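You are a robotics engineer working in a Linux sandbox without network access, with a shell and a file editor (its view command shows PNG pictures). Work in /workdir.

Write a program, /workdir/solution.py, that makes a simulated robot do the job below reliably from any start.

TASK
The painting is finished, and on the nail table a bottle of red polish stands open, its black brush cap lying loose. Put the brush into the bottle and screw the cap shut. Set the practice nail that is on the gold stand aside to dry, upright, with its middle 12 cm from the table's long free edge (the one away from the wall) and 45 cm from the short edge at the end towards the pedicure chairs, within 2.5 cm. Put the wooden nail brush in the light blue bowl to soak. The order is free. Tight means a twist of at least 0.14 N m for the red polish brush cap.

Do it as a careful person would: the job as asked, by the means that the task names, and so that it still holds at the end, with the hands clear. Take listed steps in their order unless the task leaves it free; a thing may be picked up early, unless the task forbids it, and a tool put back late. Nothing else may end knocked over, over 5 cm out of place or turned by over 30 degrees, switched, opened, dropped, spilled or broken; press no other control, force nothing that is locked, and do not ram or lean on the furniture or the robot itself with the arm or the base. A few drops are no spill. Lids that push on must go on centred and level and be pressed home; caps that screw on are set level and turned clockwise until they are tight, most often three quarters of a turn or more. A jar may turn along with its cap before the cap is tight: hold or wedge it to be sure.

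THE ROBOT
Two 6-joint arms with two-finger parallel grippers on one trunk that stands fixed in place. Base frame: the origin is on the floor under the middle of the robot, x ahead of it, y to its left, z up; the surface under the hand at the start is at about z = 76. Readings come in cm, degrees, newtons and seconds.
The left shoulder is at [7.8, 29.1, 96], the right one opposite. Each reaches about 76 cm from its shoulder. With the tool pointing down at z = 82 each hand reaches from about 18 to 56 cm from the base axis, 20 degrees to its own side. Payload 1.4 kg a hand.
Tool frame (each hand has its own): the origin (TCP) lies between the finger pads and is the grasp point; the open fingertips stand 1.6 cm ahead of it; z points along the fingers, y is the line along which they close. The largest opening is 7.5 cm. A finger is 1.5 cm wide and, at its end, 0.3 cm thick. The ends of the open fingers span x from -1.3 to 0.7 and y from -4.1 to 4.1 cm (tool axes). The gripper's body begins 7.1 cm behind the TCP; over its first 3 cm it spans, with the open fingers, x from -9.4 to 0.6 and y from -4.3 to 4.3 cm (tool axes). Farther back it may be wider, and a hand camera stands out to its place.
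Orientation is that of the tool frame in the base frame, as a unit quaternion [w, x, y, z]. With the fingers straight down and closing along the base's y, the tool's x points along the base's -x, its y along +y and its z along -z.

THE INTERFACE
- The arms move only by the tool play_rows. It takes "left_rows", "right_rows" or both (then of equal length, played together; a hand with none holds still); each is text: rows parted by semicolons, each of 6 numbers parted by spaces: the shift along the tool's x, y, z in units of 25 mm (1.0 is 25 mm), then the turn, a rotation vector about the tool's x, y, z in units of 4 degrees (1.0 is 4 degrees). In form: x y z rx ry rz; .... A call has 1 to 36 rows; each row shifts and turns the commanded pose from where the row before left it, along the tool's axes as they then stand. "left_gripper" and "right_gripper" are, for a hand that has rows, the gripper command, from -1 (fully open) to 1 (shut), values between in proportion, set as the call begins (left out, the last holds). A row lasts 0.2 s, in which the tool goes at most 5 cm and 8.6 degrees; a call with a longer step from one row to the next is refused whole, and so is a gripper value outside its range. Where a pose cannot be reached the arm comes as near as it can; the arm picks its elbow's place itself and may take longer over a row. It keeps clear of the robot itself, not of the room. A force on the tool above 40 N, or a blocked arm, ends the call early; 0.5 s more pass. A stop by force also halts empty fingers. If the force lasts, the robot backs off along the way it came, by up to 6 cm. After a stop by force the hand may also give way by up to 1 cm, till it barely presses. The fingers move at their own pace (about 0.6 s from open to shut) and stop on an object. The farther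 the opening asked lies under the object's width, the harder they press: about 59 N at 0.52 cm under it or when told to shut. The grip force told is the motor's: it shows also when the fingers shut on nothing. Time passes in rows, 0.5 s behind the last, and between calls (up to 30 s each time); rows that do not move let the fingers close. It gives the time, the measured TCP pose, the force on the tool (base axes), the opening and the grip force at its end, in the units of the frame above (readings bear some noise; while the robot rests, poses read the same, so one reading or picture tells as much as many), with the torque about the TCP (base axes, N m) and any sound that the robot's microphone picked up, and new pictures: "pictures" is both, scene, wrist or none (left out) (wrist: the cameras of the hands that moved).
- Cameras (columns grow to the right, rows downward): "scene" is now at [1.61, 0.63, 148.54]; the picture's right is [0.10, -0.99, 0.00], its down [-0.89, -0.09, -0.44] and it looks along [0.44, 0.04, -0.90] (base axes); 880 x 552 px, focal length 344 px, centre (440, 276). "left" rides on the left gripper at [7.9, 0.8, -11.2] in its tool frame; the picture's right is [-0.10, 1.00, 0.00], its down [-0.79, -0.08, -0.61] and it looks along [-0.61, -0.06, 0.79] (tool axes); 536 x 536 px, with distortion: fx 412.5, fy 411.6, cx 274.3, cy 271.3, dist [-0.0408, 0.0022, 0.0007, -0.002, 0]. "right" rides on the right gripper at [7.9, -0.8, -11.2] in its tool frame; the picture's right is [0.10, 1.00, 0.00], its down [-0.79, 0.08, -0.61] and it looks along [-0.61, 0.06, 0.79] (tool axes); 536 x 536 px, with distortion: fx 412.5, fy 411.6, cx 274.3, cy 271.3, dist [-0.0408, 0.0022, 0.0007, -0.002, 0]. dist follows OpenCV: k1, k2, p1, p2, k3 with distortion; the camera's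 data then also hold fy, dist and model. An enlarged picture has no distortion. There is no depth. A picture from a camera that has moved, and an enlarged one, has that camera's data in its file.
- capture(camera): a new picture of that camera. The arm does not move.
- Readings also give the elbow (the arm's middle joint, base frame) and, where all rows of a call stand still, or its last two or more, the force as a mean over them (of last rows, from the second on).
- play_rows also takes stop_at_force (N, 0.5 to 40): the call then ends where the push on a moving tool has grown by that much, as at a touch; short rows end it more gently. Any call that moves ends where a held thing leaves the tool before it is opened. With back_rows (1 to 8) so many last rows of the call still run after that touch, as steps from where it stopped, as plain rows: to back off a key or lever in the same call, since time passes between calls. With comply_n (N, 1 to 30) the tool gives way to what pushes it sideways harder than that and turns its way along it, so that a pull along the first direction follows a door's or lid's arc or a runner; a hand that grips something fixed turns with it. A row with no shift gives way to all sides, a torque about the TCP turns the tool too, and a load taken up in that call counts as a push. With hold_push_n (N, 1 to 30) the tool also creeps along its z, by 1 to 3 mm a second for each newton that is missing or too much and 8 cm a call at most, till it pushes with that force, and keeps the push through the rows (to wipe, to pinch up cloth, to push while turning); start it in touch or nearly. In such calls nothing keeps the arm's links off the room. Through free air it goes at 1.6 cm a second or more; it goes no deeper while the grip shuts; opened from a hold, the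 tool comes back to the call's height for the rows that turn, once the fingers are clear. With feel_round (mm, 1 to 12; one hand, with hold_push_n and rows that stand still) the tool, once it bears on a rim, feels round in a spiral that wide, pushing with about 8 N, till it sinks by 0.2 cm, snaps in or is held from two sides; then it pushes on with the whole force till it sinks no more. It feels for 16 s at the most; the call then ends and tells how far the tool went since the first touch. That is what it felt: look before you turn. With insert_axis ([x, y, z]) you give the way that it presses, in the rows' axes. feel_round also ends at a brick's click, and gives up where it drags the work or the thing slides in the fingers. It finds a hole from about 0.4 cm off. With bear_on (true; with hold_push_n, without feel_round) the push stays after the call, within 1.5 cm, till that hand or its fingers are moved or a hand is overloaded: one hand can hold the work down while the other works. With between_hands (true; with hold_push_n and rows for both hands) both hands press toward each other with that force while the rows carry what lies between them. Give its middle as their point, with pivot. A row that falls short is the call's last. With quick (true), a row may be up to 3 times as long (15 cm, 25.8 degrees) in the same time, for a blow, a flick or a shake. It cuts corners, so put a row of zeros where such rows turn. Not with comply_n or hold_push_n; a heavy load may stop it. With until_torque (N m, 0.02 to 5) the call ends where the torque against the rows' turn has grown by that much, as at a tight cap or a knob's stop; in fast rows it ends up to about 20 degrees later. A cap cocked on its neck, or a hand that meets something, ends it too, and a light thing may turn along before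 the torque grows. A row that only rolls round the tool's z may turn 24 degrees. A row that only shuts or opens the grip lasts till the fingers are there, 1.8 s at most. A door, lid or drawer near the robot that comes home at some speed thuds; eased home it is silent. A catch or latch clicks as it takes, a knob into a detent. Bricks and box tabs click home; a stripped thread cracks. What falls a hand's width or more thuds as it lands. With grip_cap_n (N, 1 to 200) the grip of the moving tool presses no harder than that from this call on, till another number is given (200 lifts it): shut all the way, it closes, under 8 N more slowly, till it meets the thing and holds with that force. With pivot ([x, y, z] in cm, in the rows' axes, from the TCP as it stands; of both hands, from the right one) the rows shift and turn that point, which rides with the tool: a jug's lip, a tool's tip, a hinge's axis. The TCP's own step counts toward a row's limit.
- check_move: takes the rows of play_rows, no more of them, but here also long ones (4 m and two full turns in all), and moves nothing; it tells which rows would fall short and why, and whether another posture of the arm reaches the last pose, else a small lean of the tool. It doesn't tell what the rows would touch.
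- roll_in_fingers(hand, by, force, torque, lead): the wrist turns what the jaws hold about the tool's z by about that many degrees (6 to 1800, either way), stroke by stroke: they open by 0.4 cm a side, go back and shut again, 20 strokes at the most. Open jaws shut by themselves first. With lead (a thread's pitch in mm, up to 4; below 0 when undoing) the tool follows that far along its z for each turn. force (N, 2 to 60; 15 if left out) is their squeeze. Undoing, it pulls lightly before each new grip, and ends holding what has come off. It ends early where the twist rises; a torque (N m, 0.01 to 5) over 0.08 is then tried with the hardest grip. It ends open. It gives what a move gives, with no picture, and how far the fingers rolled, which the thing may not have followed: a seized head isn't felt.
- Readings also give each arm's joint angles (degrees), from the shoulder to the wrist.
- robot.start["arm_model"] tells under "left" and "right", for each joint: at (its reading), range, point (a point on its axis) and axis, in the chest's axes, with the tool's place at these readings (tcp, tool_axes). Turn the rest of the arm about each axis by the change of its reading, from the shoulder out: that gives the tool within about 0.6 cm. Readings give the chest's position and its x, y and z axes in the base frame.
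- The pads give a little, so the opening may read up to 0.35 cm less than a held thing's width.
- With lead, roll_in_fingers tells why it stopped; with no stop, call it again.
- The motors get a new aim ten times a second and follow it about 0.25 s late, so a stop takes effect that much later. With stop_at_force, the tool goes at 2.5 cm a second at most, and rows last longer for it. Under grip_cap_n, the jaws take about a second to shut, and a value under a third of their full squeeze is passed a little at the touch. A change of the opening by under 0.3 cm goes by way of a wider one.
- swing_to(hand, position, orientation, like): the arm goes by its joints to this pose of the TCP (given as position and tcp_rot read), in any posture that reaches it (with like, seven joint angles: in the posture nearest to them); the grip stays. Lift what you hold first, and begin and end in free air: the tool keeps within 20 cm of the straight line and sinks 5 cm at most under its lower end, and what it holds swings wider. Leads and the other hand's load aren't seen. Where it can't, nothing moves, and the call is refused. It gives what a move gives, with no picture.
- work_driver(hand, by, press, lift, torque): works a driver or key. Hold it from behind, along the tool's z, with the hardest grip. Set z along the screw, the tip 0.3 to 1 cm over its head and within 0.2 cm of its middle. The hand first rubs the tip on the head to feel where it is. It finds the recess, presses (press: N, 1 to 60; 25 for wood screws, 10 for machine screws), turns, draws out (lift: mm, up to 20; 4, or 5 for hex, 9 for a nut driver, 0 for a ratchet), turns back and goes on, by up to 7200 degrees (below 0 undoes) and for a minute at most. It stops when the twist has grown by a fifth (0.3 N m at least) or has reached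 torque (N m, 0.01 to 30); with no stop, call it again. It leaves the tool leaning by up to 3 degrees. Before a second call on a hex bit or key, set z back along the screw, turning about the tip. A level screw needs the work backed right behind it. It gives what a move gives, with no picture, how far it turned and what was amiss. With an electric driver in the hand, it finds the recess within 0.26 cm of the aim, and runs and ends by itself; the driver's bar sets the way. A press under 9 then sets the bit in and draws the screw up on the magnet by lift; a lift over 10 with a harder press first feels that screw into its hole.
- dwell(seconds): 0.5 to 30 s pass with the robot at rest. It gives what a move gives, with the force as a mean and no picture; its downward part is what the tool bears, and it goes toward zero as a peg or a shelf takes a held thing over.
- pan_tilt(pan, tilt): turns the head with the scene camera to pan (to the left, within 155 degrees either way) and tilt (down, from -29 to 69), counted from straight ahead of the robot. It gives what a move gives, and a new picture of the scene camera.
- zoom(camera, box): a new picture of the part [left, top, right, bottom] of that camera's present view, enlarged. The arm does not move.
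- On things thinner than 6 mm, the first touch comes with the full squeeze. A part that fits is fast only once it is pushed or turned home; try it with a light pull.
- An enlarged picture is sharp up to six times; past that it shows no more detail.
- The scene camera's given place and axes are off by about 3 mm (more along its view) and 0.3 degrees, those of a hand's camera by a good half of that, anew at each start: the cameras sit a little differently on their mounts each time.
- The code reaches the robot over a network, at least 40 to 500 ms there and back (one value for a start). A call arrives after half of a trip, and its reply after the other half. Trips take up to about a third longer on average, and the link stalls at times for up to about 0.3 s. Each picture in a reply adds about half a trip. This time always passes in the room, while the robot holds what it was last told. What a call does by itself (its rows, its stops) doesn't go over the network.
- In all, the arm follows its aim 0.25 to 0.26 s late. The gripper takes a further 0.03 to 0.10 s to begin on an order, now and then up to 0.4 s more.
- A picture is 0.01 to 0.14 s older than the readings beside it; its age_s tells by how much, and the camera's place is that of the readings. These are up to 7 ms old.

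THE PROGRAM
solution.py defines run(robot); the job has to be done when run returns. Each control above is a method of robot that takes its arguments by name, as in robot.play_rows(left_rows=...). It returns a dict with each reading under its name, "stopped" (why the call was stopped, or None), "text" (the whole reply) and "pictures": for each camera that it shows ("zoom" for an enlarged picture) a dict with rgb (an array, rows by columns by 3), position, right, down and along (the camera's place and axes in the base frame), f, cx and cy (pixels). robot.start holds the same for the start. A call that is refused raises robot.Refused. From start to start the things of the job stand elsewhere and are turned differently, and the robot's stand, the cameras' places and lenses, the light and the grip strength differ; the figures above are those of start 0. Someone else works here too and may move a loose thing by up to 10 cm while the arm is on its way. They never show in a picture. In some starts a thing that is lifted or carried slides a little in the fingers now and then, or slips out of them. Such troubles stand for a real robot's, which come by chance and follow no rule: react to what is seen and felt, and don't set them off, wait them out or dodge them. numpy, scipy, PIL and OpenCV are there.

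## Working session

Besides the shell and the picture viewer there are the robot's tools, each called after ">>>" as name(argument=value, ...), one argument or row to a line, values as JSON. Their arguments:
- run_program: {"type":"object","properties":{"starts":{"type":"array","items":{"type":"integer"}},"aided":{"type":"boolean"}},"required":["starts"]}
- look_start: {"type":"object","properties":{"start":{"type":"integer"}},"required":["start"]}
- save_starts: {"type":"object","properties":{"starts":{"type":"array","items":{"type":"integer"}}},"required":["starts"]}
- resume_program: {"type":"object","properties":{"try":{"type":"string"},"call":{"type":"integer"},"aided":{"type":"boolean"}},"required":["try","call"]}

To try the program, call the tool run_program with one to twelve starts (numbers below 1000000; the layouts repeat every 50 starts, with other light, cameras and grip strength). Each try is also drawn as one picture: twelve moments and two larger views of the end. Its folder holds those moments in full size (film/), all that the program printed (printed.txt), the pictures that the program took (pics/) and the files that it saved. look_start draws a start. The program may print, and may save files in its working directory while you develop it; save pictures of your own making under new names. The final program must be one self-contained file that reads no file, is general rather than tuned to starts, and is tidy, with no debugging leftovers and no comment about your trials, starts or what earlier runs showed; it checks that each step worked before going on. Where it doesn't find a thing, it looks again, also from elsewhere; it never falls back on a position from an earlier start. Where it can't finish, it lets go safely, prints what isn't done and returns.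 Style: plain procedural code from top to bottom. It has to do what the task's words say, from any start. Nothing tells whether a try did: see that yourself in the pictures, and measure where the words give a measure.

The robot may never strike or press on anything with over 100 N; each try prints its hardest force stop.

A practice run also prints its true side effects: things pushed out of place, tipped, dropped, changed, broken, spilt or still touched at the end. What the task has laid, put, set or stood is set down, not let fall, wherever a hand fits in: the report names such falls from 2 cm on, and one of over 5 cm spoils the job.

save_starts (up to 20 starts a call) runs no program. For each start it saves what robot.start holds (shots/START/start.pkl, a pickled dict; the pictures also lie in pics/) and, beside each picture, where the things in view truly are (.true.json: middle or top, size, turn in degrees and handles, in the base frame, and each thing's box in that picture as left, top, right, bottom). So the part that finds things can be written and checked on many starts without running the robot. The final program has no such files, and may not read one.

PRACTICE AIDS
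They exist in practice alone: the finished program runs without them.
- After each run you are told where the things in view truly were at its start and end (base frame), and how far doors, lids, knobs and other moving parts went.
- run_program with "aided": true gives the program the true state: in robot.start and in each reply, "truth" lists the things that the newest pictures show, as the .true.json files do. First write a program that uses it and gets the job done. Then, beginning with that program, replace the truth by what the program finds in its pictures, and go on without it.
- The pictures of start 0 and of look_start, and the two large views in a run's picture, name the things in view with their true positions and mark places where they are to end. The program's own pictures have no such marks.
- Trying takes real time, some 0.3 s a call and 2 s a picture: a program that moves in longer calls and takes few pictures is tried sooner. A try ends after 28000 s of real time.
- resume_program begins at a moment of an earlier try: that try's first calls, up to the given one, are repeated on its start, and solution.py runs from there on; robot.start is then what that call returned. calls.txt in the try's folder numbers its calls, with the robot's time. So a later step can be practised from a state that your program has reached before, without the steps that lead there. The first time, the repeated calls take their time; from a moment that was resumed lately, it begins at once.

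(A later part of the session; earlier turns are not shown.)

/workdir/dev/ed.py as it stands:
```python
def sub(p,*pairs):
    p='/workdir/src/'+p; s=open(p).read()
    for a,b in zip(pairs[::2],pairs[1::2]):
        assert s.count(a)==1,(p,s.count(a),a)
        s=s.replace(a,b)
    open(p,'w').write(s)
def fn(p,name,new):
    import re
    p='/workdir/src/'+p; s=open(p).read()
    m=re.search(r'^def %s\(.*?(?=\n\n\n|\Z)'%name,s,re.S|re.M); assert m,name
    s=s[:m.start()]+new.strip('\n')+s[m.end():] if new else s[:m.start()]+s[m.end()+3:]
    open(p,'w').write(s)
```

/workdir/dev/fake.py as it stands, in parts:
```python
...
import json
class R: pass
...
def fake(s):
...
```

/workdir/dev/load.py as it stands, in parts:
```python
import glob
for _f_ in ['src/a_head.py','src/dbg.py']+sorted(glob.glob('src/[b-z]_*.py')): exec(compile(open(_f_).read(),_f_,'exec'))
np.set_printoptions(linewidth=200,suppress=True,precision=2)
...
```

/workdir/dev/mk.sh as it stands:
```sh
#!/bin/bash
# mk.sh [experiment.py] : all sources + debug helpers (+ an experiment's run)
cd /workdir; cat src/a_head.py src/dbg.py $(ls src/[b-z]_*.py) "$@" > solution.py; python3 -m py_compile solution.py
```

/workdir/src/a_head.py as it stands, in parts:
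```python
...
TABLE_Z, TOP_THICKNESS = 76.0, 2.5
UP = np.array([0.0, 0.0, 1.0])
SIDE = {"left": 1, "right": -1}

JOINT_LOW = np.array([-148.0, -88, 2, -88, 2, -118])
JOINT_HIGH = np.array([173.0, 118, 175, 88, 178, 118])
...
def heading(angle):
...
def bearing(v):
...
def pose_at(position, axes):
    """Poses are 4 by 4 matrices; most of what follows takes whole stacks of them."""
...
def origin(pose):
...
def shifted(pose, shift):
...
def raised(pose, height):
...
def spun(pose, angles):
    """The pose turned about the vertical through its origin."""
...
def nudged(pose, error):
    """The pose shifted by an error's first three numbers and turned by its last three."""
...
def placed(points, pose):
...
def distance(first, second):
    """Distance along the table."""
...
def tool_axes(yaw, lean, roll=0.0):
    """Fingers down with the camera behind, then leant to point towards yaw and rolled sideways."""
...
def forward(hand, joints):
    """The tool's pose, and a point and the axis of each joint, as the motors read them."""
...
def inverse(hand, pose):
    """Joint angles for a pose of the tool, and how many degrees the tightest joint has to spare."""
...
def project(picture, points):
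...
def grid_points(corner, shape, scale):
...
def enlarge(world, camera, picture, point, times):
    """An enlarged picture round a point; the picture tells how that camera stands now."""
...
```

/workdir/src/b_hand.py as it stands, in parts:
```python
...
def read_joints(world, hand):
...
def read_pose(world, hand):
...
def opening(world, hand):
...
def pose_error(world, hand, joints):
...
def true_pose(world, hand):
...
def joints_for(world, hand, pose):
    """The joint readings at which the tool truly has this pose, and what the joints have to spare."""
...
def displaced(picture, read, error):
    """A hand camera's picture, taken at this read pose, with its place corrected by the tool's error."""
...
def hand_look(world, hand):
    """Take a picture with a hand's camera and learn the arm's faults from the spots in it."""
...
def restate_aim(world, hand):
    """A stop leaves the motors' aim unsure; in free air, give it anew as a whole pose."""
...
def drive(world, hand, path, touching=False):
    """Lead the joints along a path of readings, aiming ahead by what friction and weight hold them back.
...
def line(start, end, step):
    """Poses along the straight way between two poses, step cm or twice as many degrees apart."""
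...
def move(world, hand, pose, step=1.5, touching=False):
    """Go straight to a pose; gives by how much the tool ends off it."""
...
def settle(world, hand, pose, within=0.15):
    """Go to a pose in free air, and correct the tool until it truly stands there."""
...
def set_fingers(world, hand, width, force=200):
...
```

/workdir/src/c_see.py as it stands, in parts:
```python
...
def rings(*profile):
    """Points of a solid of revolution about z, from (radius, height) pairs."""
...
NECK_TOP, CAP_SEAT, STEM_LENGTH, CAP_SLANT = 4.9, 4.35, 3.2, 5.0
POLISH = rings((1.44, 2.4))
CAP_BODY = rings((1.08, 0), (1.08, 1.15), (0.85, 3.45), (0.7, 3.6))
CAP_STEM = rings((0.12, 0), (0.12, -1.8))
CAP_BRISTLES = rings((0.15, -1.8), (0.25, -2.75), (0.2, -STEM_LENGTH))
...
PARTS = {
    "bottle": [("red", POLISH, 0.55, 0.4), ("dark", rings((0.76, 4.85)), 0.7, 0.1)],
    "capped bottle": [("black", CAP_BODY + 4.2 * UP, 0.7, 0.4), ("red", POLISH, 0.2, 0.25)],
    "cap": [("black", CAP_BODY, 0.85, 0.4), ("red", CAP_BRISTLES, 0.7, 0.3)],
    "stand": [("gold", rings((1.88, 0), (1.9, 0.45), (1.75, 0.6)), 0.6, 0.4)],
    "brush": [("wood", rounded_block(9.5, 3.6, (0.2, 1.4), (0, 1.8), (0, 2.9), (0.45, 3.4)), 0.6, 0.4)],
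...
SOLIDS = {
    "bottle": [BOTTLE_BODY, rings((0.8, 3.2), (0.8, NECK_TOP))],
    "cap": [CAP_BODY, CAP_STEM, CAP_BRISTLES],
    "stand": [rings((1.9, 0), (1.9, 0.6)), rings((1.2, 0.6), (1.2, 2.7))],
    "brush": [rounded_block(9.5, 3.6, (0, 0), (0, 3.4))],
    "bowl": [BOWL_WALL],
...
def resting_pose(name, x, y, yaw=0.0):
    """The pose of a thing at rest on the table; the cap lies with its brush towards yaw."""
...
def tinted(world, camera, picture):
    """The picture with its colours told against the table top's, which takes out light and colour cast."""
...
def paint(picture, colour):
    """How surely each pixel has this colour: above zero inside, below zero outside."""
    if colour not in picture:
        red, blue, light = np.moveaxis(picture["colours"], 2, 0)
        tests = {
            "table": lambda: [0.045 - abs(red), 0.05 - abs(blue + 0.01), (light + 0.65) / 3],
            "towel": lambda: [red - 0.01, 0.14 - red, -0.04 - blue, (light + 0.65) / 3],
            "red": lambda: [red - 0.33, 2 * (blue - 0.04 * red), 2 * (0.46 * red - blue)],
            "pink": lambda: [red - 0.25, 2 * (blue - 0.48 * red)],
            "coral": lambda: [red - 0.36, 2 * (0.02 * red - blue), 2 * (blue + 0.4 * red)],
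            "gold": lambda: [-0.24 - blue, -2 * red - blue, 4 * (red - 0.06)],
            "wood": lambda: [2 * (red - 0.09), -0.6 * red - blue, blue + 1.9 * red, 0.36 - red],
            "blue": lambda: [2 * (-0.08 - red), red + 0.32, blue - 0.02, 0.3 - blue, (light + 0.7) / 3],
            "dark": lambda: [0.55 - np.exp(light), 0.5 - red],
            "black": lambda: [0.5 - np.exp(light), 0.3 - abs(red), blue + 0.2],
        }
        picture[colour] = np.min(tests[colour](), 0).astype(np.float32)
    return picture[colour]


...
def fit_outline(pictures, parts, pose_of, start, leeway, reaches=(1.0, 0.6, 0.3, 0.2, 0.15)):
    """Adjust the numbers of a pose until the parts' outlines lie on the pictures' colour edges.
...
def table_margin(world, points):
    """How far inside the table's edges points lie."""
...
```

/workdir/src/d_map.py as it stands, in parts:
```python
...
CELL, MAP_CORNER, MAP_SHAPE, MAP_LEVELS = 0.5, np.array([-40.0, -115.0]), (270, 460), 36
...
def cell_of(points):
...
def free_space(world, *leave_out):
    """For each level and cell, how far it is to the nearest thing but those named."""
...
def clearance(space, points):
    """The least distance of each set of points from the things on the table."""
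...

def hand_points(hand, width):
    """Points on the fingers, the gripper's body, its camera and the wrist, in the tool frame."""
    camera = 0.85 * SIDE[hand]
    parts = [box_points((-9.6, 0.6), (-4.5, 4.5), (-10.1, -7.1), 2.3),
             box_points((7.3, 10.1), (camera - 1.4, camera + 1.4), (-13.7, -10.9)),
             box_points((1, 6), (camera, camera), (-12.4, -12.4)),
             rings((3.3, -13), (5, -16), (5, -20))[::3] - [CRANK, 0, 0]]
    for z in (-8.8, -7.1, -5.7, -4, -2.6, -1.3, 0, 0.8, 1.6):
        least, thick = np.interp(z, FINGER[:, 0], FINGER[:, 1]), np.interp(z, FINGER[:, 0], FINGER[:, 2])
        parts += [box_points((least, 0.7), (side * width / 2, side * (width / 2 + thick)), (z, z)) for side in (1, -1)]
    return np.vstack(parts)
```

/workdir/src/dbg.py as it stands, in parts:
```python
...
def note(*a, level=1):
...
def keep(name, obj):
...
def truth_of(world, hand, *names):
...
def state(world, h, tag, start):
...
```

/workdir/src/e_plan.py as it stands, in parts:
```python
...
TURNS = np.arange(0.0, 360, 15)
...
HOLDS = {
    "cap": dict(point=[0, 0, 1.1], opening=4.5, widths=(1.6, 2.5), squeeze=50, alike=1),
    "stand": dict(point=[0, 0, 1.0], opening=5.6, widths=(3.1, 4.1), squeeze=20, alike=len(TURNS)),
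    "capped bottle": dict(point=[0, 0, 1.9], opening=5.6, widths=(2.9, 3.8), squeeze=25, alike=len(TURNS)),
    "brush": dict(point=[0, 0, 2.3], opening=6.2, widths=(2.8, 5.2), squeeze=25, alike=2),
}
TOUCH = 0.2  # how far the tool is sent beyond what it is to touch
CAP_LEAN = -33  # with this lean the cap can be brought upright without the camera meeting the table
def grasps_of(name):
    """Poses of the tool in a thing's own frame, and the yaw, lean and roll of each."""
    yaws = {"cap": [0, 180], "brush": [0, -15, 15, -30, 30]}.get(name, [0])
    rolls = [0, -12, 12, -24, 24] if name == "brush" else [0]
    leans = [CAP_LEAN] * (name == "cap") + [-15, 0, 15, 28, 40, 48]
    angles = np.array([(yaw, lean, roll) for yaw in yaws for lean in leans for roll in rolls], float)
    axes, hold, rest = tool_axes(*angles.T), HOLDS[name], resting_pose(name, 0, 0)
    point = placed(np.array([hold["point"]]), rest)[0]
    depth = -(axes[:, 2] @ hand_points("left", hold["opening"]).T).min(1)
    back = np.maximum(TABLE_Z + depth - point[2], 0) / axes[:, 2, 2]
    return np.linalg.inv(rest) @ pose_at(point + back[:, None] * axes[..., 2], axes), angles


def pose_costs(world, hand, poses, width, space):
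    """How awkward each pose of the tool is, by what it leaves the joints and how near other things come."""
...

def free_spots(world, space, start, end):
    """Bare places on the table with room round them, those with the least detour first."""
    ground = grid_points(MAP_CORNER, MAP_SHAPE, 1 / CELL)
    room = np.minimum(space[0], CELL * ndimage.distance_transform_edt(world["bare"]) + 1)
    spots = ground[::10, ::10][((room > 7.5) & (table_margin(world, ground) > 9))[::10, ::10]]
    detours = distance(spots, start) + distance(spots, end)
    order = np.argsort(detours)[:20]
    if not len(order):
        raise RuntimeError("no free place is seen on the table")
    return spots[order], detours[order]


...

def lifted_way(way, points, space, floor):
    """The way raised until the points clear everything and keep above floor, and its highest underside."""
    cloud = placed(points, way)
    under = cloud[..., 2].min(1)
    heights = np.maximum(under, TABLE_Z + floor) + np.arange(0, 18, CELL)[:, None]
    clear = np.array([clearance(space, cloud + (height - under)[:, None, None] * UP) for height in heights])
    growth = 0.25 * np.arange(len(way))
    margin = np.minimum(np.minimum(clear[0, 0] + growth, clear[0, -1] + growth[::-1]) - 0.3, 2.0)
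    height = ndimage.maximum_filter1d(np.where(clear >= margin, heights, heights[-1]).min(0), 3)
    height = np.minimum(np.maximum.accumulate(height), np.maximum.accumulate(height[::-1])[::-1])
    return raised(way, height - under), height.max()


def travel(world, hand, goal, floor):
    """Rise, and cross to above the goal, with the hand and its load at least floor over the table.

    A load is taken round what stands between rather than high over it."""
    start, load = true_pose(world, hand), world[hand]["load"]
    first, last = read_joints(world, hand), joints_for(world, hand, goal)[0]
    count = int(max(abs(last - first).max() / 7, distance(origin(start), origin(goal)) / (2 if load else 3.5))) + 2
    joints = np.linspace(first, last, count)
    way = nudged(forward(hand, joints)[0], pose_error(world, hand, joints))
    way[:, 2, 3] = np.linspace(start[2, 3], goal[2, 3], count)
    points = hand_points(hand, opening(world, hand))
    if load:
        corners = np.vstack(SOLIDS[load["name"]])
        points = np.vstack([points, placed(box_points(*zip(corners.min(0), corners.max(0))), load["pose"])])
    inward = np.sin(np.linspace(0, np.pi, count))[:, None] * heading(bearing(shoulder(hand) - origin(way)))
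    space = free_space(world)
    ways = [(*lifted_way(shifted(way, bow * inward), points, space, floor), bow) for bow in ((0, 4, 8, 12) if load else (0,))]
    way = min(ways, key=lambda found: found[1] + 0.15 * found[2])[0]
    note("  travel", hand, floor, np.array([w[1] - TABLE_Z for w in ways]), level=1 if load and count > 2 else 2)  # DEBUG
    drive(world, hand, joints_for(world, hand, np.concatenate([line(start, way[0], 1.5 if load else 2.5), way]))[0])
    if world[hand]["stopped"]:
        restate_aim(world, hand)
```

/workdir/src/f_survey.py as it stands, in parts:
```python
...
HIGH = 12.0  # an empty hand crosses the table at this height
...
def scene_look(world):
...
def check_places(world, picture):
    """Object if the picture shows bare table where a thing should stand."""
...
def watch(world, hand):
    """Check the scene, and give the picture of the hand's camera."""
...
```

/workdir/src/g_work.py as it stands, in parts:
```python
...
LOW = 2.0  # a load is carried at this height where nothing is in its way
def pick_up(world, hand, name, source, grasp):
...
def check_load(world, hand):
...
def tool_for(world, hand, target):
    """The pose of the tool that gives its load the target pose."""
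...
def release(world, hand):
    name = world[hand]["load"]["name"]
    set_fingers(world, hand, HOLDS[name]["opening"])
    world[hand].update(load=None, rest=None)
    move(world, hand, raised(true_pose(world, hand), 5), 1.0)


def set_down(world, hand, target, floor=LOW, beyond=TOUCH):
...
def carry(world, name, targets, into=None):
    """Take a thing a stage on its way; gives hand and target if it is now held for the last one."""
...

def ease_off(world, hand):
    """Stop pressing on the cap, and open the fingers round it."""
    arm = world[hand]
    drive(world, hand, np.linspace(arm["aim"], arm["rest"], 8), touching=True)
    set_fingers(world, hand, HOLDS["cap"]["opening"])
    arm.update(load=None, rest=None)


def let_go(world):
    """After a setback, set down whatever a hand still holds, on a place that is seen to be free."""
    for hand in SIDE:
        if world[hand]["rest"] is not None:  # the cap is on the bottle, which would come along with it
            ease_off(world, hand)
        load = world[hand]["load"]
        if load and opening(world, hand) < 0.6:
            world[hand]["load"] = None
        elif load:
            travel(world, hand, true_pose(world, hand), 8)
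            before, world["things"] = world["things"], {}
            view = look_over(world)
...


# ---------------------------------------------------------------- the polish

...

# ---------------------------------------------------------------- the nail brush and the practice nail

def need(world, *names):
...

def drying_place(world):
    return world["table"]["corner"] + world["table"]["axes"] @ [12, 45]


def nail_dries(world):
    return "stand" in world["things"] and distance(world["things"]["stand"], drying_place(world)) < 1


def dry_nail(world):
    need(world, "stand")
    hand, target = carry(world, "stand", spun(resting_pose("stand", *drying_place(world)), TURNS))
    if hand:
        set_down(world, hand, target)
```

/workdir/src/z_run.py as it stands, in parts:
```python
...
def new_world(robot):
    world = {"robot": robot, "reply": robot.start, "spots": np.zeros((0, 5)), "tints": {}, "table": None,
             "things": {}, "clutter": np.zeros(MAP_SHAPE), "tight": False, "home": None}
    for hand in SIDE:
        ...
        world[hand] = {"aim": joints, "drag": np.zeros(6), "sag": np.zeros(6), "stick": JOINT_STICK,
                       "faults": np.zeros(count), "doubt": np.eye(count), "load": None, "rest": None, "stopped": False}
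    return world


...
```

```bash
cd /workdir; cp -r src dev/src_press; cat > /tmp/e.py <<'E'
exec(open('/workdir/dev/ed.py').read())
fn('e_plan.py','lifted_way','''
def lifted_way(way, points, space, tops, floor):
    """The way raised until the points clear everything and keep above floor, and what it costs.

    Tops tells how high the things reach with each further quarter of a cm as a margin."""
    cloud = placed(points, way)
    under, cells = cloud[..., 2].min(1), cell_of(cloud)
    lift = np.maximum(TABLE_Z + floor - under, 0)
    run = np.r_[0, np.cumsum(distance(cloud[1:], cloud[:-1]).max(1))]
    first, last = clearance(space, (cloud + lift[:, None, None] * UP)[[0, -1]])
    margin = np.minimum(first + 0.12 * run, last + 0.12 * (run[-1] - run)) - 0.3
    top = tops[np.clip(4 * margin, 0, len(tops) - 1).astype(int)[:, None], cells[..., 0], cells[..., 1]]
    height = ndimage.maximum_filter1d(under + np.maximum(lift, (top - cloud[..., 2]).max(1)), 3)
    height = np.minimum(np.maximum.accumulate(height), np.maximum.accumulate(height[::-1])[::-1])
    return raised(way, height - under), height.max() + height.mean() + 0.08 * run[-1]
''')
fn('e_plan.py','travel','''
def travel(world, hand, goal, floor):
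    """Rise, and cross to above the goal, with the hand and its load at least floor over the table.

    A load stays over the table, and is taken round what stands between rather than high over it."""
    start, load = true_pose(world, hand), world[hand]["load"]
    joints = np.linspace(read_joints(world, hand), joints_for(world, hand, goal)[0], 33)
    direct = nudged(forward(hand, joints)[0], pose_error(world, hand, joints))
    direct[:, 2, 3] = np.linspace(start[2, 3], goal[2, 3], 33)
    points, swerves = hand_points(hand, opening(world, hand)), np.zeros((1, 3))
    if load:
        points = np.vstack([points, placed(skin_points(load["name"]), load["pose"])])
        if distance(origin(start), origin(goal)) > 6:
            swerves = np.vstack([swerves, 6 * heading(TURNS[::4]), 13 * heading(TURNS[1::3])])
    space = free_space(world)
    tops = TABLE_Z + CELL * np.array([(space < margin / 4).sum(0) for margin in range(8)])
    early = np.interp(np.arange(33), [0, 8, 24], [0, 1, 0])[:, None]
    ways = []
    for first in swerves:
        for second in swerves:
            way, cost = lifted_way(shifted(direct, early * first + early[::-1] * second), points, space, tops, floor)
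            faults = max(-inverse(hand, way)[1].min() + 4, 0) + max(5 - table_margin(world, origin(way)).min(), 0) if load else 0
            ways.append((cost + 5 * faults, way))
    way = min(ways, key=lambda found: found[0])[1]
    note("  travel", hand, floor, placed(points, way)[..., 2].min(1).max() - TABLE_Z, level=1 if len(ways) > 1 else 2)  # DEBUG
    joints = joints_for(world, hand, way)[0]
    rows = np.maximum(np.linalg.norm(np.diff(origin(way), axis=0), axis=1) / (2 if load else 3.5), abs(np.diff(joints, axis=0)).max(1) / 7)
    clock = np.r_[0, np.cumsum(rows + 1e-6)]
    ticks = np.linspace(0, clock[-1], int(clock[-1]) + 2)
    rise = joints_for(world, hand, line(start, way[0], 1.5 if load else 2.5))[0]
    drive(world, hand, np.vstack([rise, np.transpose([np.interp(ticks, clock, angles) for angles in joints.T])]))
    if world[hand]["stopped"]:
        restate_aim(world, hand)
''')
sub('d_map.py','def hand_points(','''def skin_points(name):
    """Points all over a thing, in its own frame."""
    skins = []
    for points in SOLIDS[name]:
        widest = points[np.hypot(*points[:, :2].T).argmax(), 2]
        outline = points[points[:, 2] == widest][::2] * [1, 1, 0]
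        outline = np.vstack([outline * [share, 1, 1] for share in ((1, 0.6, 0.2) if name == "brush" else (1,))])
        skins += [outline + height * UP for height in np.linspace(points[:, 2].min(), points[:, 2].max(), 3)]
    return np.vstack(skins)


def hand_points(''')
sub('e_plan.py','leans = [CAP_LEAN] * (name == "cap") + [-15, 0, 15, 28, 40, 48]','leans = [CAP_LEAN] * (name == "cap") + [-15, 0, 15, 28, 38, 45, 51]',
 '"stand": dict(point=[0, 0, 1.0], opening=5.6','"stand": dict(point=[0, 0, 1.0], opening=5.2',
 '"capped bottle": dict(point=[0, 0, 1.9], opening=5.6, widths=(2.9, 3.8), squeeze=25','"capped bottle": dict(point=[0, 0, 2.0], opening=4.9, widths=(2.9, 3.8), squeeze=45',
 'rolls = [0, -12, 12, -24, 24] if name == "brush" else [0]','rolls = [0, -12, 12, -24, 24] if name == "brush" else [0]')
fn('e_plan.py','free_spots','''
def drying_place(world):
    return world["table"]["corner"] + world["table"]["axes"] @ [12, 45]


def free_spots(world, space, start, end, room=7.5, most=20):
    """Bare places on the table with room round them, those with the least detour first."""
    ground = grid_points(MAP_CORNER, MAP_SHAPE, 1 / CELL)
    clear = np.min([space[0], CELL * ndimage.distance_transform_edt(world["bare"]) + 1,
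                    table_margin(world, ground) - 1.5, distance(ground, drying_place(world))], 0)
    step = int(room / 0.75)
    spots = ground[::step, ::step][clear[::step, ::step] > room]
    detours = distance(spots, start) + distance(spots, end)
    order = np.argsort(detours)[:most]
    if not len(order):
        raise RuntimeError("no free place is seen on the table")
    return spots[order], detours[order]
''')
fn('g_work.py','drying_place','')
s=open('/workdir/src/g_work.py').read()
a=s.index('# ---------------------------------------------------------------- the polish'); b=s.index('# ---------------------------------------------------------------- the nail brush and')
s=s[:a]+'''# ---------------------------------------------------------------- putting the cap on

def close_look(world, hand, point, times):
    """An enlarged picture of a point from a hand's camera."""
    wide = hand_look(world, hand)
    read, error = read_pose(world, hand), pose_error(world, hand, read_joints(world, hand))
    return tinted(world, hand, displaced(enlarge(world, hand, wide, point, times), read, error))


def measure_cap(world, hand):
    """Find how the cap lies in the fingers."""
    tool, held = true_pose(world, hand), world[hand]["load"]["pose"]
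    picture = close_look(world, hand, origin(tool @ held), 1.8)
    tool = true_pose(world, hand)

    def pose_of(numbers):
        return tool @ nudged(np.eye(4), numbers) @ held

    numbers, shares = fit_outline([picture], PARTS["cap"], pose_of, np.zeros(6), [0.5, 0.3, 0.5, 2, 8, 2],
                                  (1.0, 0.6, 0.3, 0.2, 0.12, 0.08, 0.06))
    note(" in hand", numbers, shares[0], "tilt", np.degrees(np.arccos(pose_of(numbers)[2, 2])), truth_of(world, hand, "cap"))  # DEBUG
    keep("cap%d" % world["reply"]["time_s"], (picture, tool, held, truth_of(world, hand, "cap")))  # DEBUG
    world[hand]["load"]["pose"] = nudged(np.eye(4), numbers) @ held


def sight_bottle(world, hand, foot):
    """Where the middle of the bottle's foot is, as a hand's camera sees the polish from the side."""
    picture = close_look(world, hand, foot + 1.5 * UP, 2.8)
    found, shares = fit_outline([picture], [("red", POLISH_BODY)], lambda point: pose_at(point, np.eye(3)), foot,
                                [0.3, 0.3, 0.3], (0.8, 0.5, 0.3, 0.2, 0.12, 0.08))
    note(" sight", found - foot, shares[0])  # DEBUG
    keep("sight%d" % world["reply"]["time_s"], (picture, true_pose(world, hand), world[hand]["load"], foot, truth_of(world, hand, "cap", "bottle")))  # DEBUG
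    return found if shares[0, 0] > 0.3 and np.linalg.norm(found - foot) < 1.2 else foot


def dab(world, hand, pose, rim, play, most):
    """Dab the cap down here and there round its seat until it sinks past the height of rim.

    Gives the place where it did. The camera tells sideways places better than near and far."""
    offsets = grid_points([-0.75, -0.75], (61, 61), 40).reshape(-1, 3) * [1, 1, 0]
    sideways = offsets @ pose[:3, 1]
    chance = np.exp(-(offsets ** 2).sum(1) / (2 * (0.12 + play) ** 2) - sideways ** 2 / (2 * 0.15 ** 2))
    bias = np.zeros(3)

    def go(offset, height):
        move(world, hand, shifted(pose, offset - bias + height * UP), 0.2, touching=True)
        return origin(true_pose(world, hand)) - origin(pose)

    for count in range(most):
        offset = offsets[ndimage.gaussian_filter(chance.reshape(61, 61), 25 * play).argmax()]
        go(offset, rim + 0.8)
        above = go(offset, rim + 0.3)
        error = above - offset - (rim + 0.3) * UP
        bias[2] += np.clip(error[2], -0.15, 0.15)
        below = go(offset, rim - 0.35)
        if below[2] < rim - 0.1 or count == 0:
            below = go(offset, rim - 0.8)
        note("  dab", count, offset[:2], above, below, miss_of(world, hand, pose), level=1 if below[2] < rim - 0.28 or count == 0 else 2)  # DEBUG
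        if below[2] < rim - 0.28:
            return below * [1, 1, 0]
        rim, bias = (rim + below[2]) / 2, bias + 0.5 * error * [1, 1, 0]
        chance *= 1 - 0.8 * np.exp(-(distance(offsets, above) / play) ** 4)
    raise RuntimeError("the cap does not go down on the bottle")


def put_cap_on(world, hand, seat):
    """Lower the brush through the neck until the cap sits on it."""
    travel(world, hand, true_pose(world, hand), LOW)
    check_load(world, hand)
    measure_cap(world, hand)
    rim = NECK_TOP - CAP_SEAT
    pose = tool_for(world, hand, seat)
    outlook = shifted(pose, (rim + STEM_LENGTH - 1) * UP - 5 * heading(bearing(pose[:3, 2])))
    travel(world, hand, outlook, LOW)
    check_load(world, hand)
    watch(world, hand)
    if np.isfinite(pose_costs(world, hand, outlook, 2.2, free_space(world))):
        move(world, hand, outlook)
    measure_cap(world, hand)
    seat = pose_at(sight_bottle(world, hand, origin(seat) - CAP_SEAT * UP) + CAP_SEAT * UP, seat[:3, :3])
    pose = tool_for(world, hand, seat)
    travel(world, hand, raised(pose, rim + STEM_LENGTH + 1.2), NECK_TOP + 1.2)
    check_places(world, scene_look(world))
    offset = dab(world, hand, pose, rim + STEM_LENGTH, 0.22, 10)
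    move(world, hand, shifted(pose, offset / 2 + 1.6 * UP), 0.25, touching=True)
    seat = pose_at(sight_bottle(world, hand, origin(seat) - CAP_SEAT * UP) + CAP_SEAT * UP, seat[:3, :3])
    dab(world, hand, tool_for(world, hand, seat), rim, 0.1, 60)
    release(world, hand)


# ---------------------------------------------------------------- screwing it shut

YAWS = np.arange(0.0, 360, 10)
THREAD = 360  # degrees from seated to shut
FIRM = 0.4  # N m: well over the twist that counts as tight, as the joints' friction blurs the reading


def tip_grip(foot, yaws, lean, height, back=0.0):
    """The pose with the fingertips round the bottle's axis at this height, or drawn back from there."""
    axes = tool_axes(yaws, lean)
    return pose_at(foot + height * UP - (0.8 + back) * axes[..., 2], axes)


def holding(foot, yaws):
    return tip_grip(foot, yaws, -41, 2.3)


def turning(foot, yaws, back=0.0):
    """With the same yaw, the turning hand comes from the side opposite the holding one."""
    return tip_grip(foot, yaws, 65, 6.6, back)


def plan_screwing(world):
    """The best place for the bottle, the hand that holds it, that hand's yaw and the yaws of a stroke."""
    space = free_space(world, "capped bottle")
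    here = np.r_[world["things"]["capped bottle"][:2], TABLE_Z]
    feet = np.vstack([here, free_spots(world, space, here, here, 4.5, 150)[0]])[:, None]
    trouble = 5.0 * (distance(feet, here) > 0) + 0.05 * distance(feet, here)
    plans = []
    for holder, turner in OTHER.items():
        hold = pose_costs(world, holder, holding(feet, YAWS), HOLDS["capped bottle"]["opening"], space)
        twist = np.maximum(*[pose_costs(world, turner, turning(feet, YAWS, back), 3.6, space) for back in (0, 5)])
        for first, last in ((3, -3), (3, -1), (2, -2), (1, -3)):
            steps = np.arange(first, last - 1, -1)
            costs = trouble + hold + np.max([np.roll(twist, -step, 1) for step in steps], 0) + 12 / (first - last)
            spot, yaw = np.unravel_index(costs.argmin(), costs.shape)
            plans.append((costs.min(), feet[spot, 0], holder, YAWS[yaw], YAWS[yaw] + 10 * steps))
    cost, *plan = min(plans, key=lambda found: found[0])
    note("screwing", cost, *plan)  # DEBUG
    if np.isinf(cost):
        raise RuntimeError("there is no place where both hands get at the bottle")
    return plan


def twist_between(world, holder):
    """The twist that the hands bear against each other."""
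    return (world["reply"][OTHER[holder] + "_ft_torque"][2] - world["reply"][holder + "_ft_torque"][2]) / 2


def stroke(world, holder, foot, yaws):
    """Grip the cap and turn it through these yaws; tells whether it got tight on the way."""
    turner = OTHER[holder]
    settle(world, turner, turning(foot, yaws[0]), 0.2)
    if not 1.4 < set_fingers(world, turner, 0) < 2.5:
        raise RuntimeError("the fingers have not got hold of the cap")
    slack = twist_between(world, holder)
    state(world, turner, "grip %.2f" % slack, turning(foot, yaws[0]))  # DEBUG
    for yaw in yaws[1:]:
        drive(world, turner, joints_for(world, turner, turning(foot - TOUCH * UP, yaw + np.array([7.5, 5, 2.5, 0])))[0], touching=True)
        world["turned"] += 10
        world["tw"] = world.get("tw", [])[-5:] + [twist_between(world, holder)]; state(world, turner, "tw %.2f" % world["tw"][-1], turning(foot, yaw))  # DEBUG
        if twist_between(world, holder) - max(slack, 0) > FIRM:
            return True
    return False


def screw_cap(world, foot, holder, yaw, yaws):
    """Hold the bottle on the table with one hand, and turn the cap with the other until it is tight."""
    turner = OTHER[holder]
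    pick_up(world, holder, "capped bottle", pose_at(foot, np.eye(3)), holding(np.zeros(3), yaw))

    def held_foot():
        return np.r_[origin(true_pose(world, holder) @ world[holder]["load"]["pose"])[:2], TABLE_Z]

    try:
        travel(world, turner, turning(held_foot(), yaws[0], 5), HIGH)
        set_fingers(world, turner, 3.6)
        watch(world, turner)
        settle(world, turner, turning(held_foot(), yaws[0], 5), 0.4)
        mismatch = sight_bottle(world, turner, held_foot()) - held_foot()
        for _ in range(int(2 * THREAD / np.ptp(yaws))):
            world["tight"] = stroke(world, holder, held_foot() + mismatch, yaws)
            note(" stroke", world["turned"], np.array(world["tw"]), world["rel"])  # DEBUG
            if world["tight"]:
                return
            set_fingers(world, turner, 3.6)
            way_back = turning(held_foot() + mismatch, np.arange(yaws[-1], yaws[0], 5))
            drive(world, turner, joints_for(world, turner, way_back)[0])
        raise RuntimeError("the cap does not get tight")
    finally:
        set_fingers(world, turner, 3.6)
        pose = true_pose(world, turner)
        if distance(origin(pose), held_foot()) < 3:
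            move(world, turner, shifted(pose, -5 * pose[:3, 2]), 1.0)
        release(world, holder)


def polish_shut(world):
    place = world["things"].get("capped bottle")
    return world["tight"] and place is not None and (world["home"] is None or distance(place, world["home"]) < 2)


def shift_bottle(world, place):
    hand, target = carry(world, "capped bottle", spun(resting_pose("bottle", *place[:2]), TURNS))
    if hand:
        set_down(world, hand, target)


def shut_polish(world):
    """Do the next stage: cap on, bottle to where both hands get at it, cap tight, bottle back."""
    place = world["things"].get("capped bottle")
    if place is None:
        need(world, "bottle", "cap")
        world.update(tight=False, turned=0)
        seats = spun(raised(resting_pose("bottle", *world["things"]["bottle"]), CAP_SEAT), TURNS)
        hand, seat = carry(world, "cap", seats, "bottle")
        if hand:
            put_cap_on(world, hand, seat)
    elif world["tight"]:
        shift_bottle(world, world["home"])
    else:
        foot, *grips = plan_screwing(world)
        if distance(foot, place) == 0:
            screw_cap(world, foot, *grips)
        else:
            if world["home"] is None:
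                world["home"] = place
            shift_bottle(world, foot)


'''+s[b:]
open('/workdir/src/g_work.py','w').write(s)
fn('g_work.py','ease_off','')
sub('g_work.py','''        if world[hand]["rest"] is not None:  # the cap is on the bottle, which would come along with it
            ease_off(world, hand)
''','','world[hand].update(load=None, rest=None)','world[hand]["load"] = None')
sub('z_run.py','"load": None, "rest": None,','"load": None,','"tight": False,','"turned": 0, "tight": False,')
sub('a_head.py','SIDE = {"left": 1, "right": -1}\n','SIDE = {"left": 1, "right": -1}\nOTHER = {"left": "right", "right": "left"}\n')
sub('c_see.py','POLISH = rings((1.44, 2.4))\n','POLISH = rings((1.44, 2.4))\nPOLISH_BODY = rings((1.46, 0.4), (1.46, 2.4))\n')
open('/workdir/src/dbg.py','a').write('''def miss_of(world, hand, pose):
    o = truth_of(world, hand, 'cap', 'bottle')
    if not o or None in o: return o
    d = np.array(o[0][:3]) - o[1][:3]
    return 'true depth %.2f side %.2f z %.1f tilts %s %s' % (d @ heading(bearing(pose[:3, 2])), d[:2] @ pose[:2, 1], o[0][2], o[0][4], o[1][4])
''')
E
python3 /tmp/e.py; cat > dev/t_sight.py <<'E'
exec(open('dev/load.py').read())
import sys
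ims=[]; res=[]
for f in sys.argv[1:]:
    picture,tool,held,foot,truth=pickle.load(open(f,'rb'))
    if foot.ndim==2: foot=origin(foot)-CAP_SEAT*UP
    if isinstance(held,dict): held=held['pose']
    picture['colours']=picture['colours'].astype(np.float32)
    found, shares = fit_outline([picture], [("red", POLISH_BODY)], lambda point: pose_at(point, np.eye(3)), foot,[0.3, 0.3, 0.3], (0.8, 0.5, 0.3, 0.2, 0.12, 0.08))
    A=np.array([heading(bearing(tool[:3,2])),heading(bearing(tool[:3,2])+90),UP])
    if held is not None and truth and None not in truth:
        t=placed(np.array([[0,0,.2]]),tool@held)[0]-(np.array(truth[0][:3])-[*truth[1][:2],76])
        print(f[5:],'prior',A@(foot-t),'fit',A@(found-t),shares[0]); res.append([A@(foot-t),A@(found-t)])
    else: print(f[5:],A@(found-foot),shares[0])
    im=picture['rgb'][...,::-1].copy()
    m=(paint(picture,'red')>0); im[m^ndimage.binary_erosion(m)]=(255,255,0)
    h=cv2.convexHull(np.round((project(picture,POLISH_BODY+found))*16).astype(np.int32))
    cv2.polylines(im,[h],True,(0,255,0),1,cv2.LINE_AA,4)
    c=project(picture,found+1.4*UP); r=2.4*picture['f']/np.linalg.norm(found-picture['position'])
    ims.append(cv2.resize(cv2.getRectSubPix(im,(int(2*r),int(2*r)),tuple(c)),(300,300),interpolation=cv2.INTER_AREA)[::-1,::-1])
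if res: print('mean',np.mean(res,0).ravel(),'sd',np.std(res,0).ravel())
n=min(len(ims),5)
while len(ims)%n: ims.append(0*ims[0])
cv2.imwrite('pics/a.png',np.vstack([np.hstack(ims[i:i+n]) for i in range(0,len(ims),n)]))
E
python3 dev/t_sight.py runs/0*/low*.pkl
```

```text
027_start28/low212.pkl prior [ 0.04  0.03 -0.24] fit [ 0.05  0.24 -0.3 ] [0.39]
030_start0/low169.pkl prior [-0.05  0.04 -0.04] fit [-0.05  0.11 -0.08] [0.38]
030_start1/low376.pkl prior [0.03 0.02 0.01] fit [-0.05  0.03 -0.17] [0.64]
030_start2/low139.pkl prior [-0.1  -0.05 -0.03] fit [-0.1  0.1 -0.1] [0.55]
030_start3/low172.pkl prior [ 0.02  0.07 -0.09] fit [-0.04  0.03 -0.17] [0.59]
mean [-0.01  0.02 -0.08 -0.04  0.1  -0.16] sd [0.06 0.04 0.09 0.05 0.08 0.08]
```

View /workdir/pics/a.png

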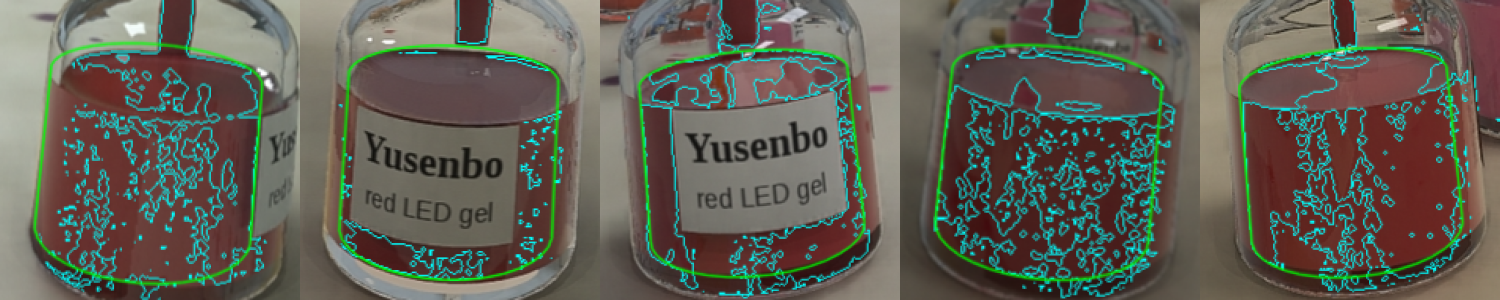

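```bash
cd /workdir; cat > /tmp/e.py <<'E'
exec(open('/workdir/dev/ed.py').read())
sub('c_see.py','''            "pink": lambda''','''            "reddish": lambda: [red - 0.3],
            "pink": lambda''','POLISH_BODY = rings((1.46, 0.4), (1.46, 2.4))','POLISH_BODY = rings((1.6, 0.25), (1.6, 2.2), (1.44, 2.4))')
sub('g_work.py','[("red", POLISH_BODY)]','[("reddish", POLISH_BODY)]')
E
python3 /tmp/e.py; sed -i "s/\"red\"/\"reddish\"/; s/'red'/'reddish'/" dev/t_sight.py; python3 dev/t_sight.py runs/0*/low*.pkl
```

```text
027_start28/low212.pkl prior [ 0.04  0.03 -0.24] fit [ 0.05  0.02 -0.35] [0.53]
030_start0/low169.pkl prior [-0.05  0.04 -0.04] fit [0.04 0.09 0.06] [0.56]
030_start1/low376.pkl prior [0.03 0.02 0.01] fit [ 0.01  0.01 -0.18] [0.7]
030_start2/low139.pkl prior [-0.1  -0.05 -0.03] fit [ 0.01  0.02 -0.13] [0.69]
030_start3/low172.pkl prior [ 0.02  0.07 -0.09] fit [ 0.06 -0.06 -0.17] [0.8]
mean [-0.01  0.02 -0.08  0.03  0.01 -0.15] sd [0.06 0.04 0.09 0.02 0.05 0.13]
```

View /workdir/pics/a.png

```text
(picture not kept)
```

```bash
cd /workdir; cat > /tmp/e.py <<'E'
exec(open('/workdir/dev/ed.py').read())
sub('c_see.py','POLISH_BODY = rings((1.6, 0.25), (1.6, 2.2), (1.44, 2.4))','POLISH_BODY = rings((1.6, 0.15), (1.6, 2.05), (1.44, 2.25))')
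sub('g_work.py','    return found if shares[0, 0] > 0.3 and np.linalg.norm(found - foot) < 1.2 else foot','''    trusted = shares[0, 0] > 0.3 and np.linalg.norm(found - foot) < 1.2
    return foot + trusted * (found - foot) * [1, 1, 0.6]  # the glass blurs the polish's top and bottom''')
E
python3 /tmp/e.py; dev/mk.sh; cat > dev/t_reach.py <<'E'
exec(open('dev/fake.py').read())
LEVEL=0
for s in range(0,40):
    w=fake(s); b=w['things']['bottle']
    w['things']['capped bottle']=w['things'].pop('bottle'); w['things'].pop('cap',0); t=time.time()
    try: p=plan_screwing(w)
    except RuntimeError: print(s,None); continue
    d=distance(p[0],b)
    if d: print(s,b[:2],p[0][:2],'%.0f'%d,p[1],p[2],np.ptp(p[3]),'%.1fs'%(time.time()-t))
E
python3 dev/t_reach.py
```

```text
1 [62.4 10.9] [47. 11.] 15 left 70.0 60.0 0.4s
2 [49.2  1.9] [44. -1.] 6 right 290.0 60.0 0.4s
3 [64.9  0.7] [47.  8.] 19 left 70.0 60.0 0.3s
5 [54.9  0.3] [47. 11.] 13 left 70.0 60.0 0.4s
6 [56.8  7.6] [41. 14.] 17 left 70.0 60.0 0.4s
9 [32.6 -6.7] [41. -1.] 10 right 300.0 60.0 0.5s
10 [38.2  6.8] [38. 20.] 13 left 70.0 60.0 0.5s
14 [54.6  4.6] [44. 14.] 14 left 70.0 60.0 0.5s
16 [54.8  7.3] [44. 17.] 15 left 70.0 60.0 0.5s
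19 [ 35.2 -38.7] [ 35. -19.] 20 right 280.0 60.0 0.4s
24 [58.7 18.3] [44. 14.] 15 left 70.0 60.0 0.3s
27 [54.4  0.4] [41. -1.] 13 right 310.0 60.0 0.4s
29 [49.5 12. ] [35. 14.] 15 left 90.0 60.0 0.4s
33 [35.  -3.2] [41.  2.] 8 right 300.0 60.0 0.5s
35 [46.  12.9] [41. 17.] 6 left 70.0 60.0 0.5s
38 [52.8  7. ] [38. 11.] 15 left 70.0 60.0 0.5s
39 [57.2  8.5] [41.  2.] 17 right 300.0 40.0 0.5s
```

>>> run_program(
  starts=[28,2],
  aided=true,
)

```text
start 28: the program ran to its end; ended at 420 s after 422 calls; force stops 0; side effects: polish red was pushed out of place; polish red is still touched; picture: runs/032_start28/film.png
truly, at the start (base frame, cm): red polish middle [33.9, -6.3, 78.4], turned 85.0 degrees; practice nail on the gold stand middle [55.9, -21.6, 77.3], turned -172.0 degrees; nail table top [60.5, -12.5, 76.0], turned 0.0 degrees; nail brush middle [63.1, -3.1, 77.7], turned -10.0 degrees; soak bowl middle [40.2, -39.6, 78.8], turned -28.0 degrees; red polish brush cap middle [40.3, -15.1, 77.1], turned 0.0 degrees; practice nail on the grey stand middle [54.7, -28.5, 77.3], turned 0.0 degrees; pink polish brush cap middle [55.0, -5.0, 80.2], turned -90.0 degrees; coral polish brush cap middle [61.0, -12.0, 80.2], turned -70.0 degrees; practice nail on the black stand middle [55.9, -36.0, 77.3], turned 0.0 degrees; pink polish middle [55.0, -5.0, 78.4], turned -90.0 degrees; coral polish middle [61.0, -12.0, 78.4], turned -70.0 degrees; practice nail on the green stand middle [65.0, -25.0, 77.3], turned 0.0 degrees; practice nail on the blue stand middle [67.0, -34.0, 77.3], turned 0.0 degrees
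truly, at the end (base frame, cm): red polish middle [35.2, -9.9, 87.0], turned 76.0 degrees; practice nail on the gold stand middle [55.9, -21.6, 77.3], turned -172.0 degrees; nail table top [60.5, -12.5, 76.0], turned 0.0 degrees; nail brush middle [63.1, -3.1, 77.7], turned -10.0 degrees; soak bowl middle [40.2, -39.6, 78.8], turned -28.0 degrees; red polish brush cap middle [35.1, -9.4, 88.7], turned 168.0 degrees; pink polish brush cap middle [55.0, -5.0, 80.2], turned -90.0 degrees; pink polish middle [55.0, -5.0, 78.4], turned -90.0 degrees; coral polish brush cap middle [61.0, -12.0, 80.2], turned -70.0 degrees; coral polish middle [61.0, -12.0, 78.4], turned -70.0 degrees; practice nail on the grey stand middle [54.7, -28.5, 77.3], turned 0.0 degrees; practice nail on the black stand middle [55.9, -36.0, 77.3], turned 0.0 degrees; practice nail on the green stand middle [65.0, -25.0, 77.3], turned 0.0 degrees; practice nail on the blue stand middle [67.0, -34.0, 77.3], turned 0.0 degrees; white buffer block middle [75.0, -8.0, 77.2], turned 25.0 degrees; nail lamp key middle [71.0, 15.0, 85.9], slid to -0.0 (shut 0.0, open 0.2)
truly, parts that move: nail lamp key slides from 0 (shut) to 2 (open) mm: -0 at the start, -0 to -0 on the way, -0 at the end
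Setback: the left arm stopped short (out of reach).
Setback: no free place for the capped bottle is within reach.
Setback: no free place for the capped bottle is within reach.
Setback: no free place for the capped bottle is within reach.
Setback: no free place for the capped bottle is within reach.
Setback: no free place for the capped bottle is within reach.
Setback: no free place for the capped bottle is within reach.
Setback: no free place for the capped bottle is within reach.
Setback: no free place for the capped bottle is within reach.
Setback: no free place for the capped bottle is within reach.
Setback: no free place for the capped bottle is within reach.
Setback: no free place for the capped bottle is within reach.
Setback: no free place for the capped bottle is within reach.
Setback: no free place for the capped bottle is within reach.
Setback: no free place for the capped bottle is within reach.
Setback: no free place for the capped bottle is within reach.
Setback: no free place for the capped bottle is within reach.
Setback: no free place for the capped bottle is within reach.
Setback: no free place for the capped bottle is within reach.
Setback: no free place for the capped bottle is within reach.
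Setback: no free place for the capped bottle is within reach.
Setback: no free place for the capped bottle is within reach.
Setback: no free place for the capped bottle is within reach.
Setback: no free place for the capped bottle is within reach.
Setback: no free place for the capped bottle is within reach.
Setback: no free place for the capped bottle is within reach.
Setback: no free place for the capped bottle is within reach.
Setback: no free place for the capped bottle is within reach.
Setback: no free place for the capped bottle is within reach.
Setback: no free place for the capped bottle is within reach.
Setback: no free place for the capped bottle is within reach.
Setback: no free place for the capped bottle is within reach.
Setback: no free place for the capped bottle is within reach.
Setback: no free place for the capped bottle is within reach.
Setback: no free place for the capped bottle is within reach.
Not done: screwing the red polish shut; putting the nail brush in the bowl; setting the practice nail aside.

start 2: the program ran to its end; ended at 544 s after 497 calls; force stops 19, the hardest at 40 N; side effects: polish pink was pushed out of place; picture: runs/032_start2/film.png
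truly, at the start (base frame, cm): red polish middle [49.2, 1.9, 78.4], turned 147.0 degrees; practice nail on the gold stand middle [61.5, -0.4, 77.3], turned -43.0 degrees; nail table top [60.5, -7.5, 76.0], turned 0.0 degrees; nail brush middle [57.7, 14.5, 77.7], turned -51.0 degrees; soak bowl middle [40.8, -26.8, 78.8], turned 148.0 degrees; red polish brush cap middle [40.3, -10.1, 77.1], turned 0.0 degrees; pink polish brush cap middle [55.0, 0.0, 80.2], turned -90.0 degrees; pink polish middle [55.0, 0.0, 78.4], turned -90.0 degrees; coral polish brush cap middle [61.0, -7.0, 80.2], turned -70.0 degrees; coral polish middle [61.0, -7.0, 78.4], turned -70.0 degrees; practice nail on the black stand middle [55.9, -31.0, 77.3], turned 0.0 degrees
truly, at the end (base frame, cm): red polish middle [49.2, 1.9, 78.4], turned 162.0 degrees; practice nail on the gold stand middle [62.0, -0.6, 77.3], turned -43.0 degrees; nail table top [60.5, -7.5, 76.0], turned 0.0 degrees; nail brush middle [40.7, -26.8, 79.4], turned 87.0 degrees; soak bowl middle [40.8, -26.8, 78.8], turned 148.0 degrees; red polish brush cap middle [49.2, 1.9, 80.2], turned 73.0 degrees; pink polish brush cap middle [53.3, -0.1, 80.2], turned -52.0 degrees; pink polish middle [53.3, -0.1, 78.4], turned -52.0 degrees; coral polish brush cap middle [61.0, -7.0, 80.2], turned -70.0 degrees; coral polish middle [61.0, -7.0, 78.4], turned -70.0 degrees; white buffer block middle [75.0, -3.0, 77.2], turned 25.0 degrees; nail lamp middle [75.0, 20.0, 80.8], turned 0.0 degrees; practice nail on the green stand middle [65.0, -20.0, 77.3], turned 0.0 degrees; practice nail on the grey stand middle [54.7, -23.5, 77.3], turned 0.0 degrees; black emery board middle [76.0, -18.0, 76.2], turned 84.0 degrees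; black polish brush cap middle [87.3, -3.0, 81.4], turned -88.0 degrees
truly, parts that move: nail lamp key slides from 0 (shut) to 2 (open) mm: -0 at the start, -0 to -0 on the way, -0 at the end
e from after the stop); the commanded pose is now the measured one).
Setback: the left arm stopped short (stopped in row 3 (left hand): the force on the tool passed its limit at 40 N (the readings are from after the stop); the commanded pose is now the measured one).
Setback: the left arm stopped short (stopped in row 3 (left hand): the force on the tool passed its limit at 40 N (the readings are from after the stop); the commanded pose is now the measured one).
Setback: the left arm stopped short (stopped in row 4 (left hand): the force on the tool passed its limit at 40 N (the readings are from after the stop); the commanded pose is now the measured one).
Setback: the left arm stopped short (stopped in row 4 (left hand): the force on the tool passed its limit at 40 N (the readings are from after the stop); the commanded pose is now the measured one).
Setback: the left arm stopped short (stopped in row 3 (left hand): the force on the tool passed its limit at 40 N (the readings are from after the stop); the commanded pose is now the measured one).
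Setback: the left arm stopped short (stopped in row 3 (left hand): the force on the tool passed its limit at 40 N (the readings are from after the stop); the commanded pose is now the measured one).
Setback: the left arm stopped short (stopped in row 3 (left hand): the force on the tool passed its limit at 40 N (the readings are from after the stop); the commanded pose is now the measured one).
Setback: the left arm stopped short (stopped in row 4 (left hand): the force on the tool passed its limit at 40 N (the readings are from after the stop); the commanded pose is now the measured one).
Setback: the left arm stopped short (stopped in row 3 (left hand): the force on the tool passed its limit at 40 N (the readings are from after the stop); the commanded pose is now the measured one).
Setback: the left arm stopped short (stopped in row 4 (left hand): the force on the tool passed its limit at 40 N (the readings are from after the stop); the commanded pose is now the measured one).
Setback: the left arm stopped short (stopped in row 3 (left hand): the force on the tool passed its limit at 40 N (the readings are from after the stop); the commanded pose is now the measured one).
Setback: the left arm stopped short (stopped in row 3 (left hand): the force on the tool passed its limit at 40 N (the readings are from after the stop); the commanded pose is now the measured one).
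Not done: setting the practice nail aside.
```

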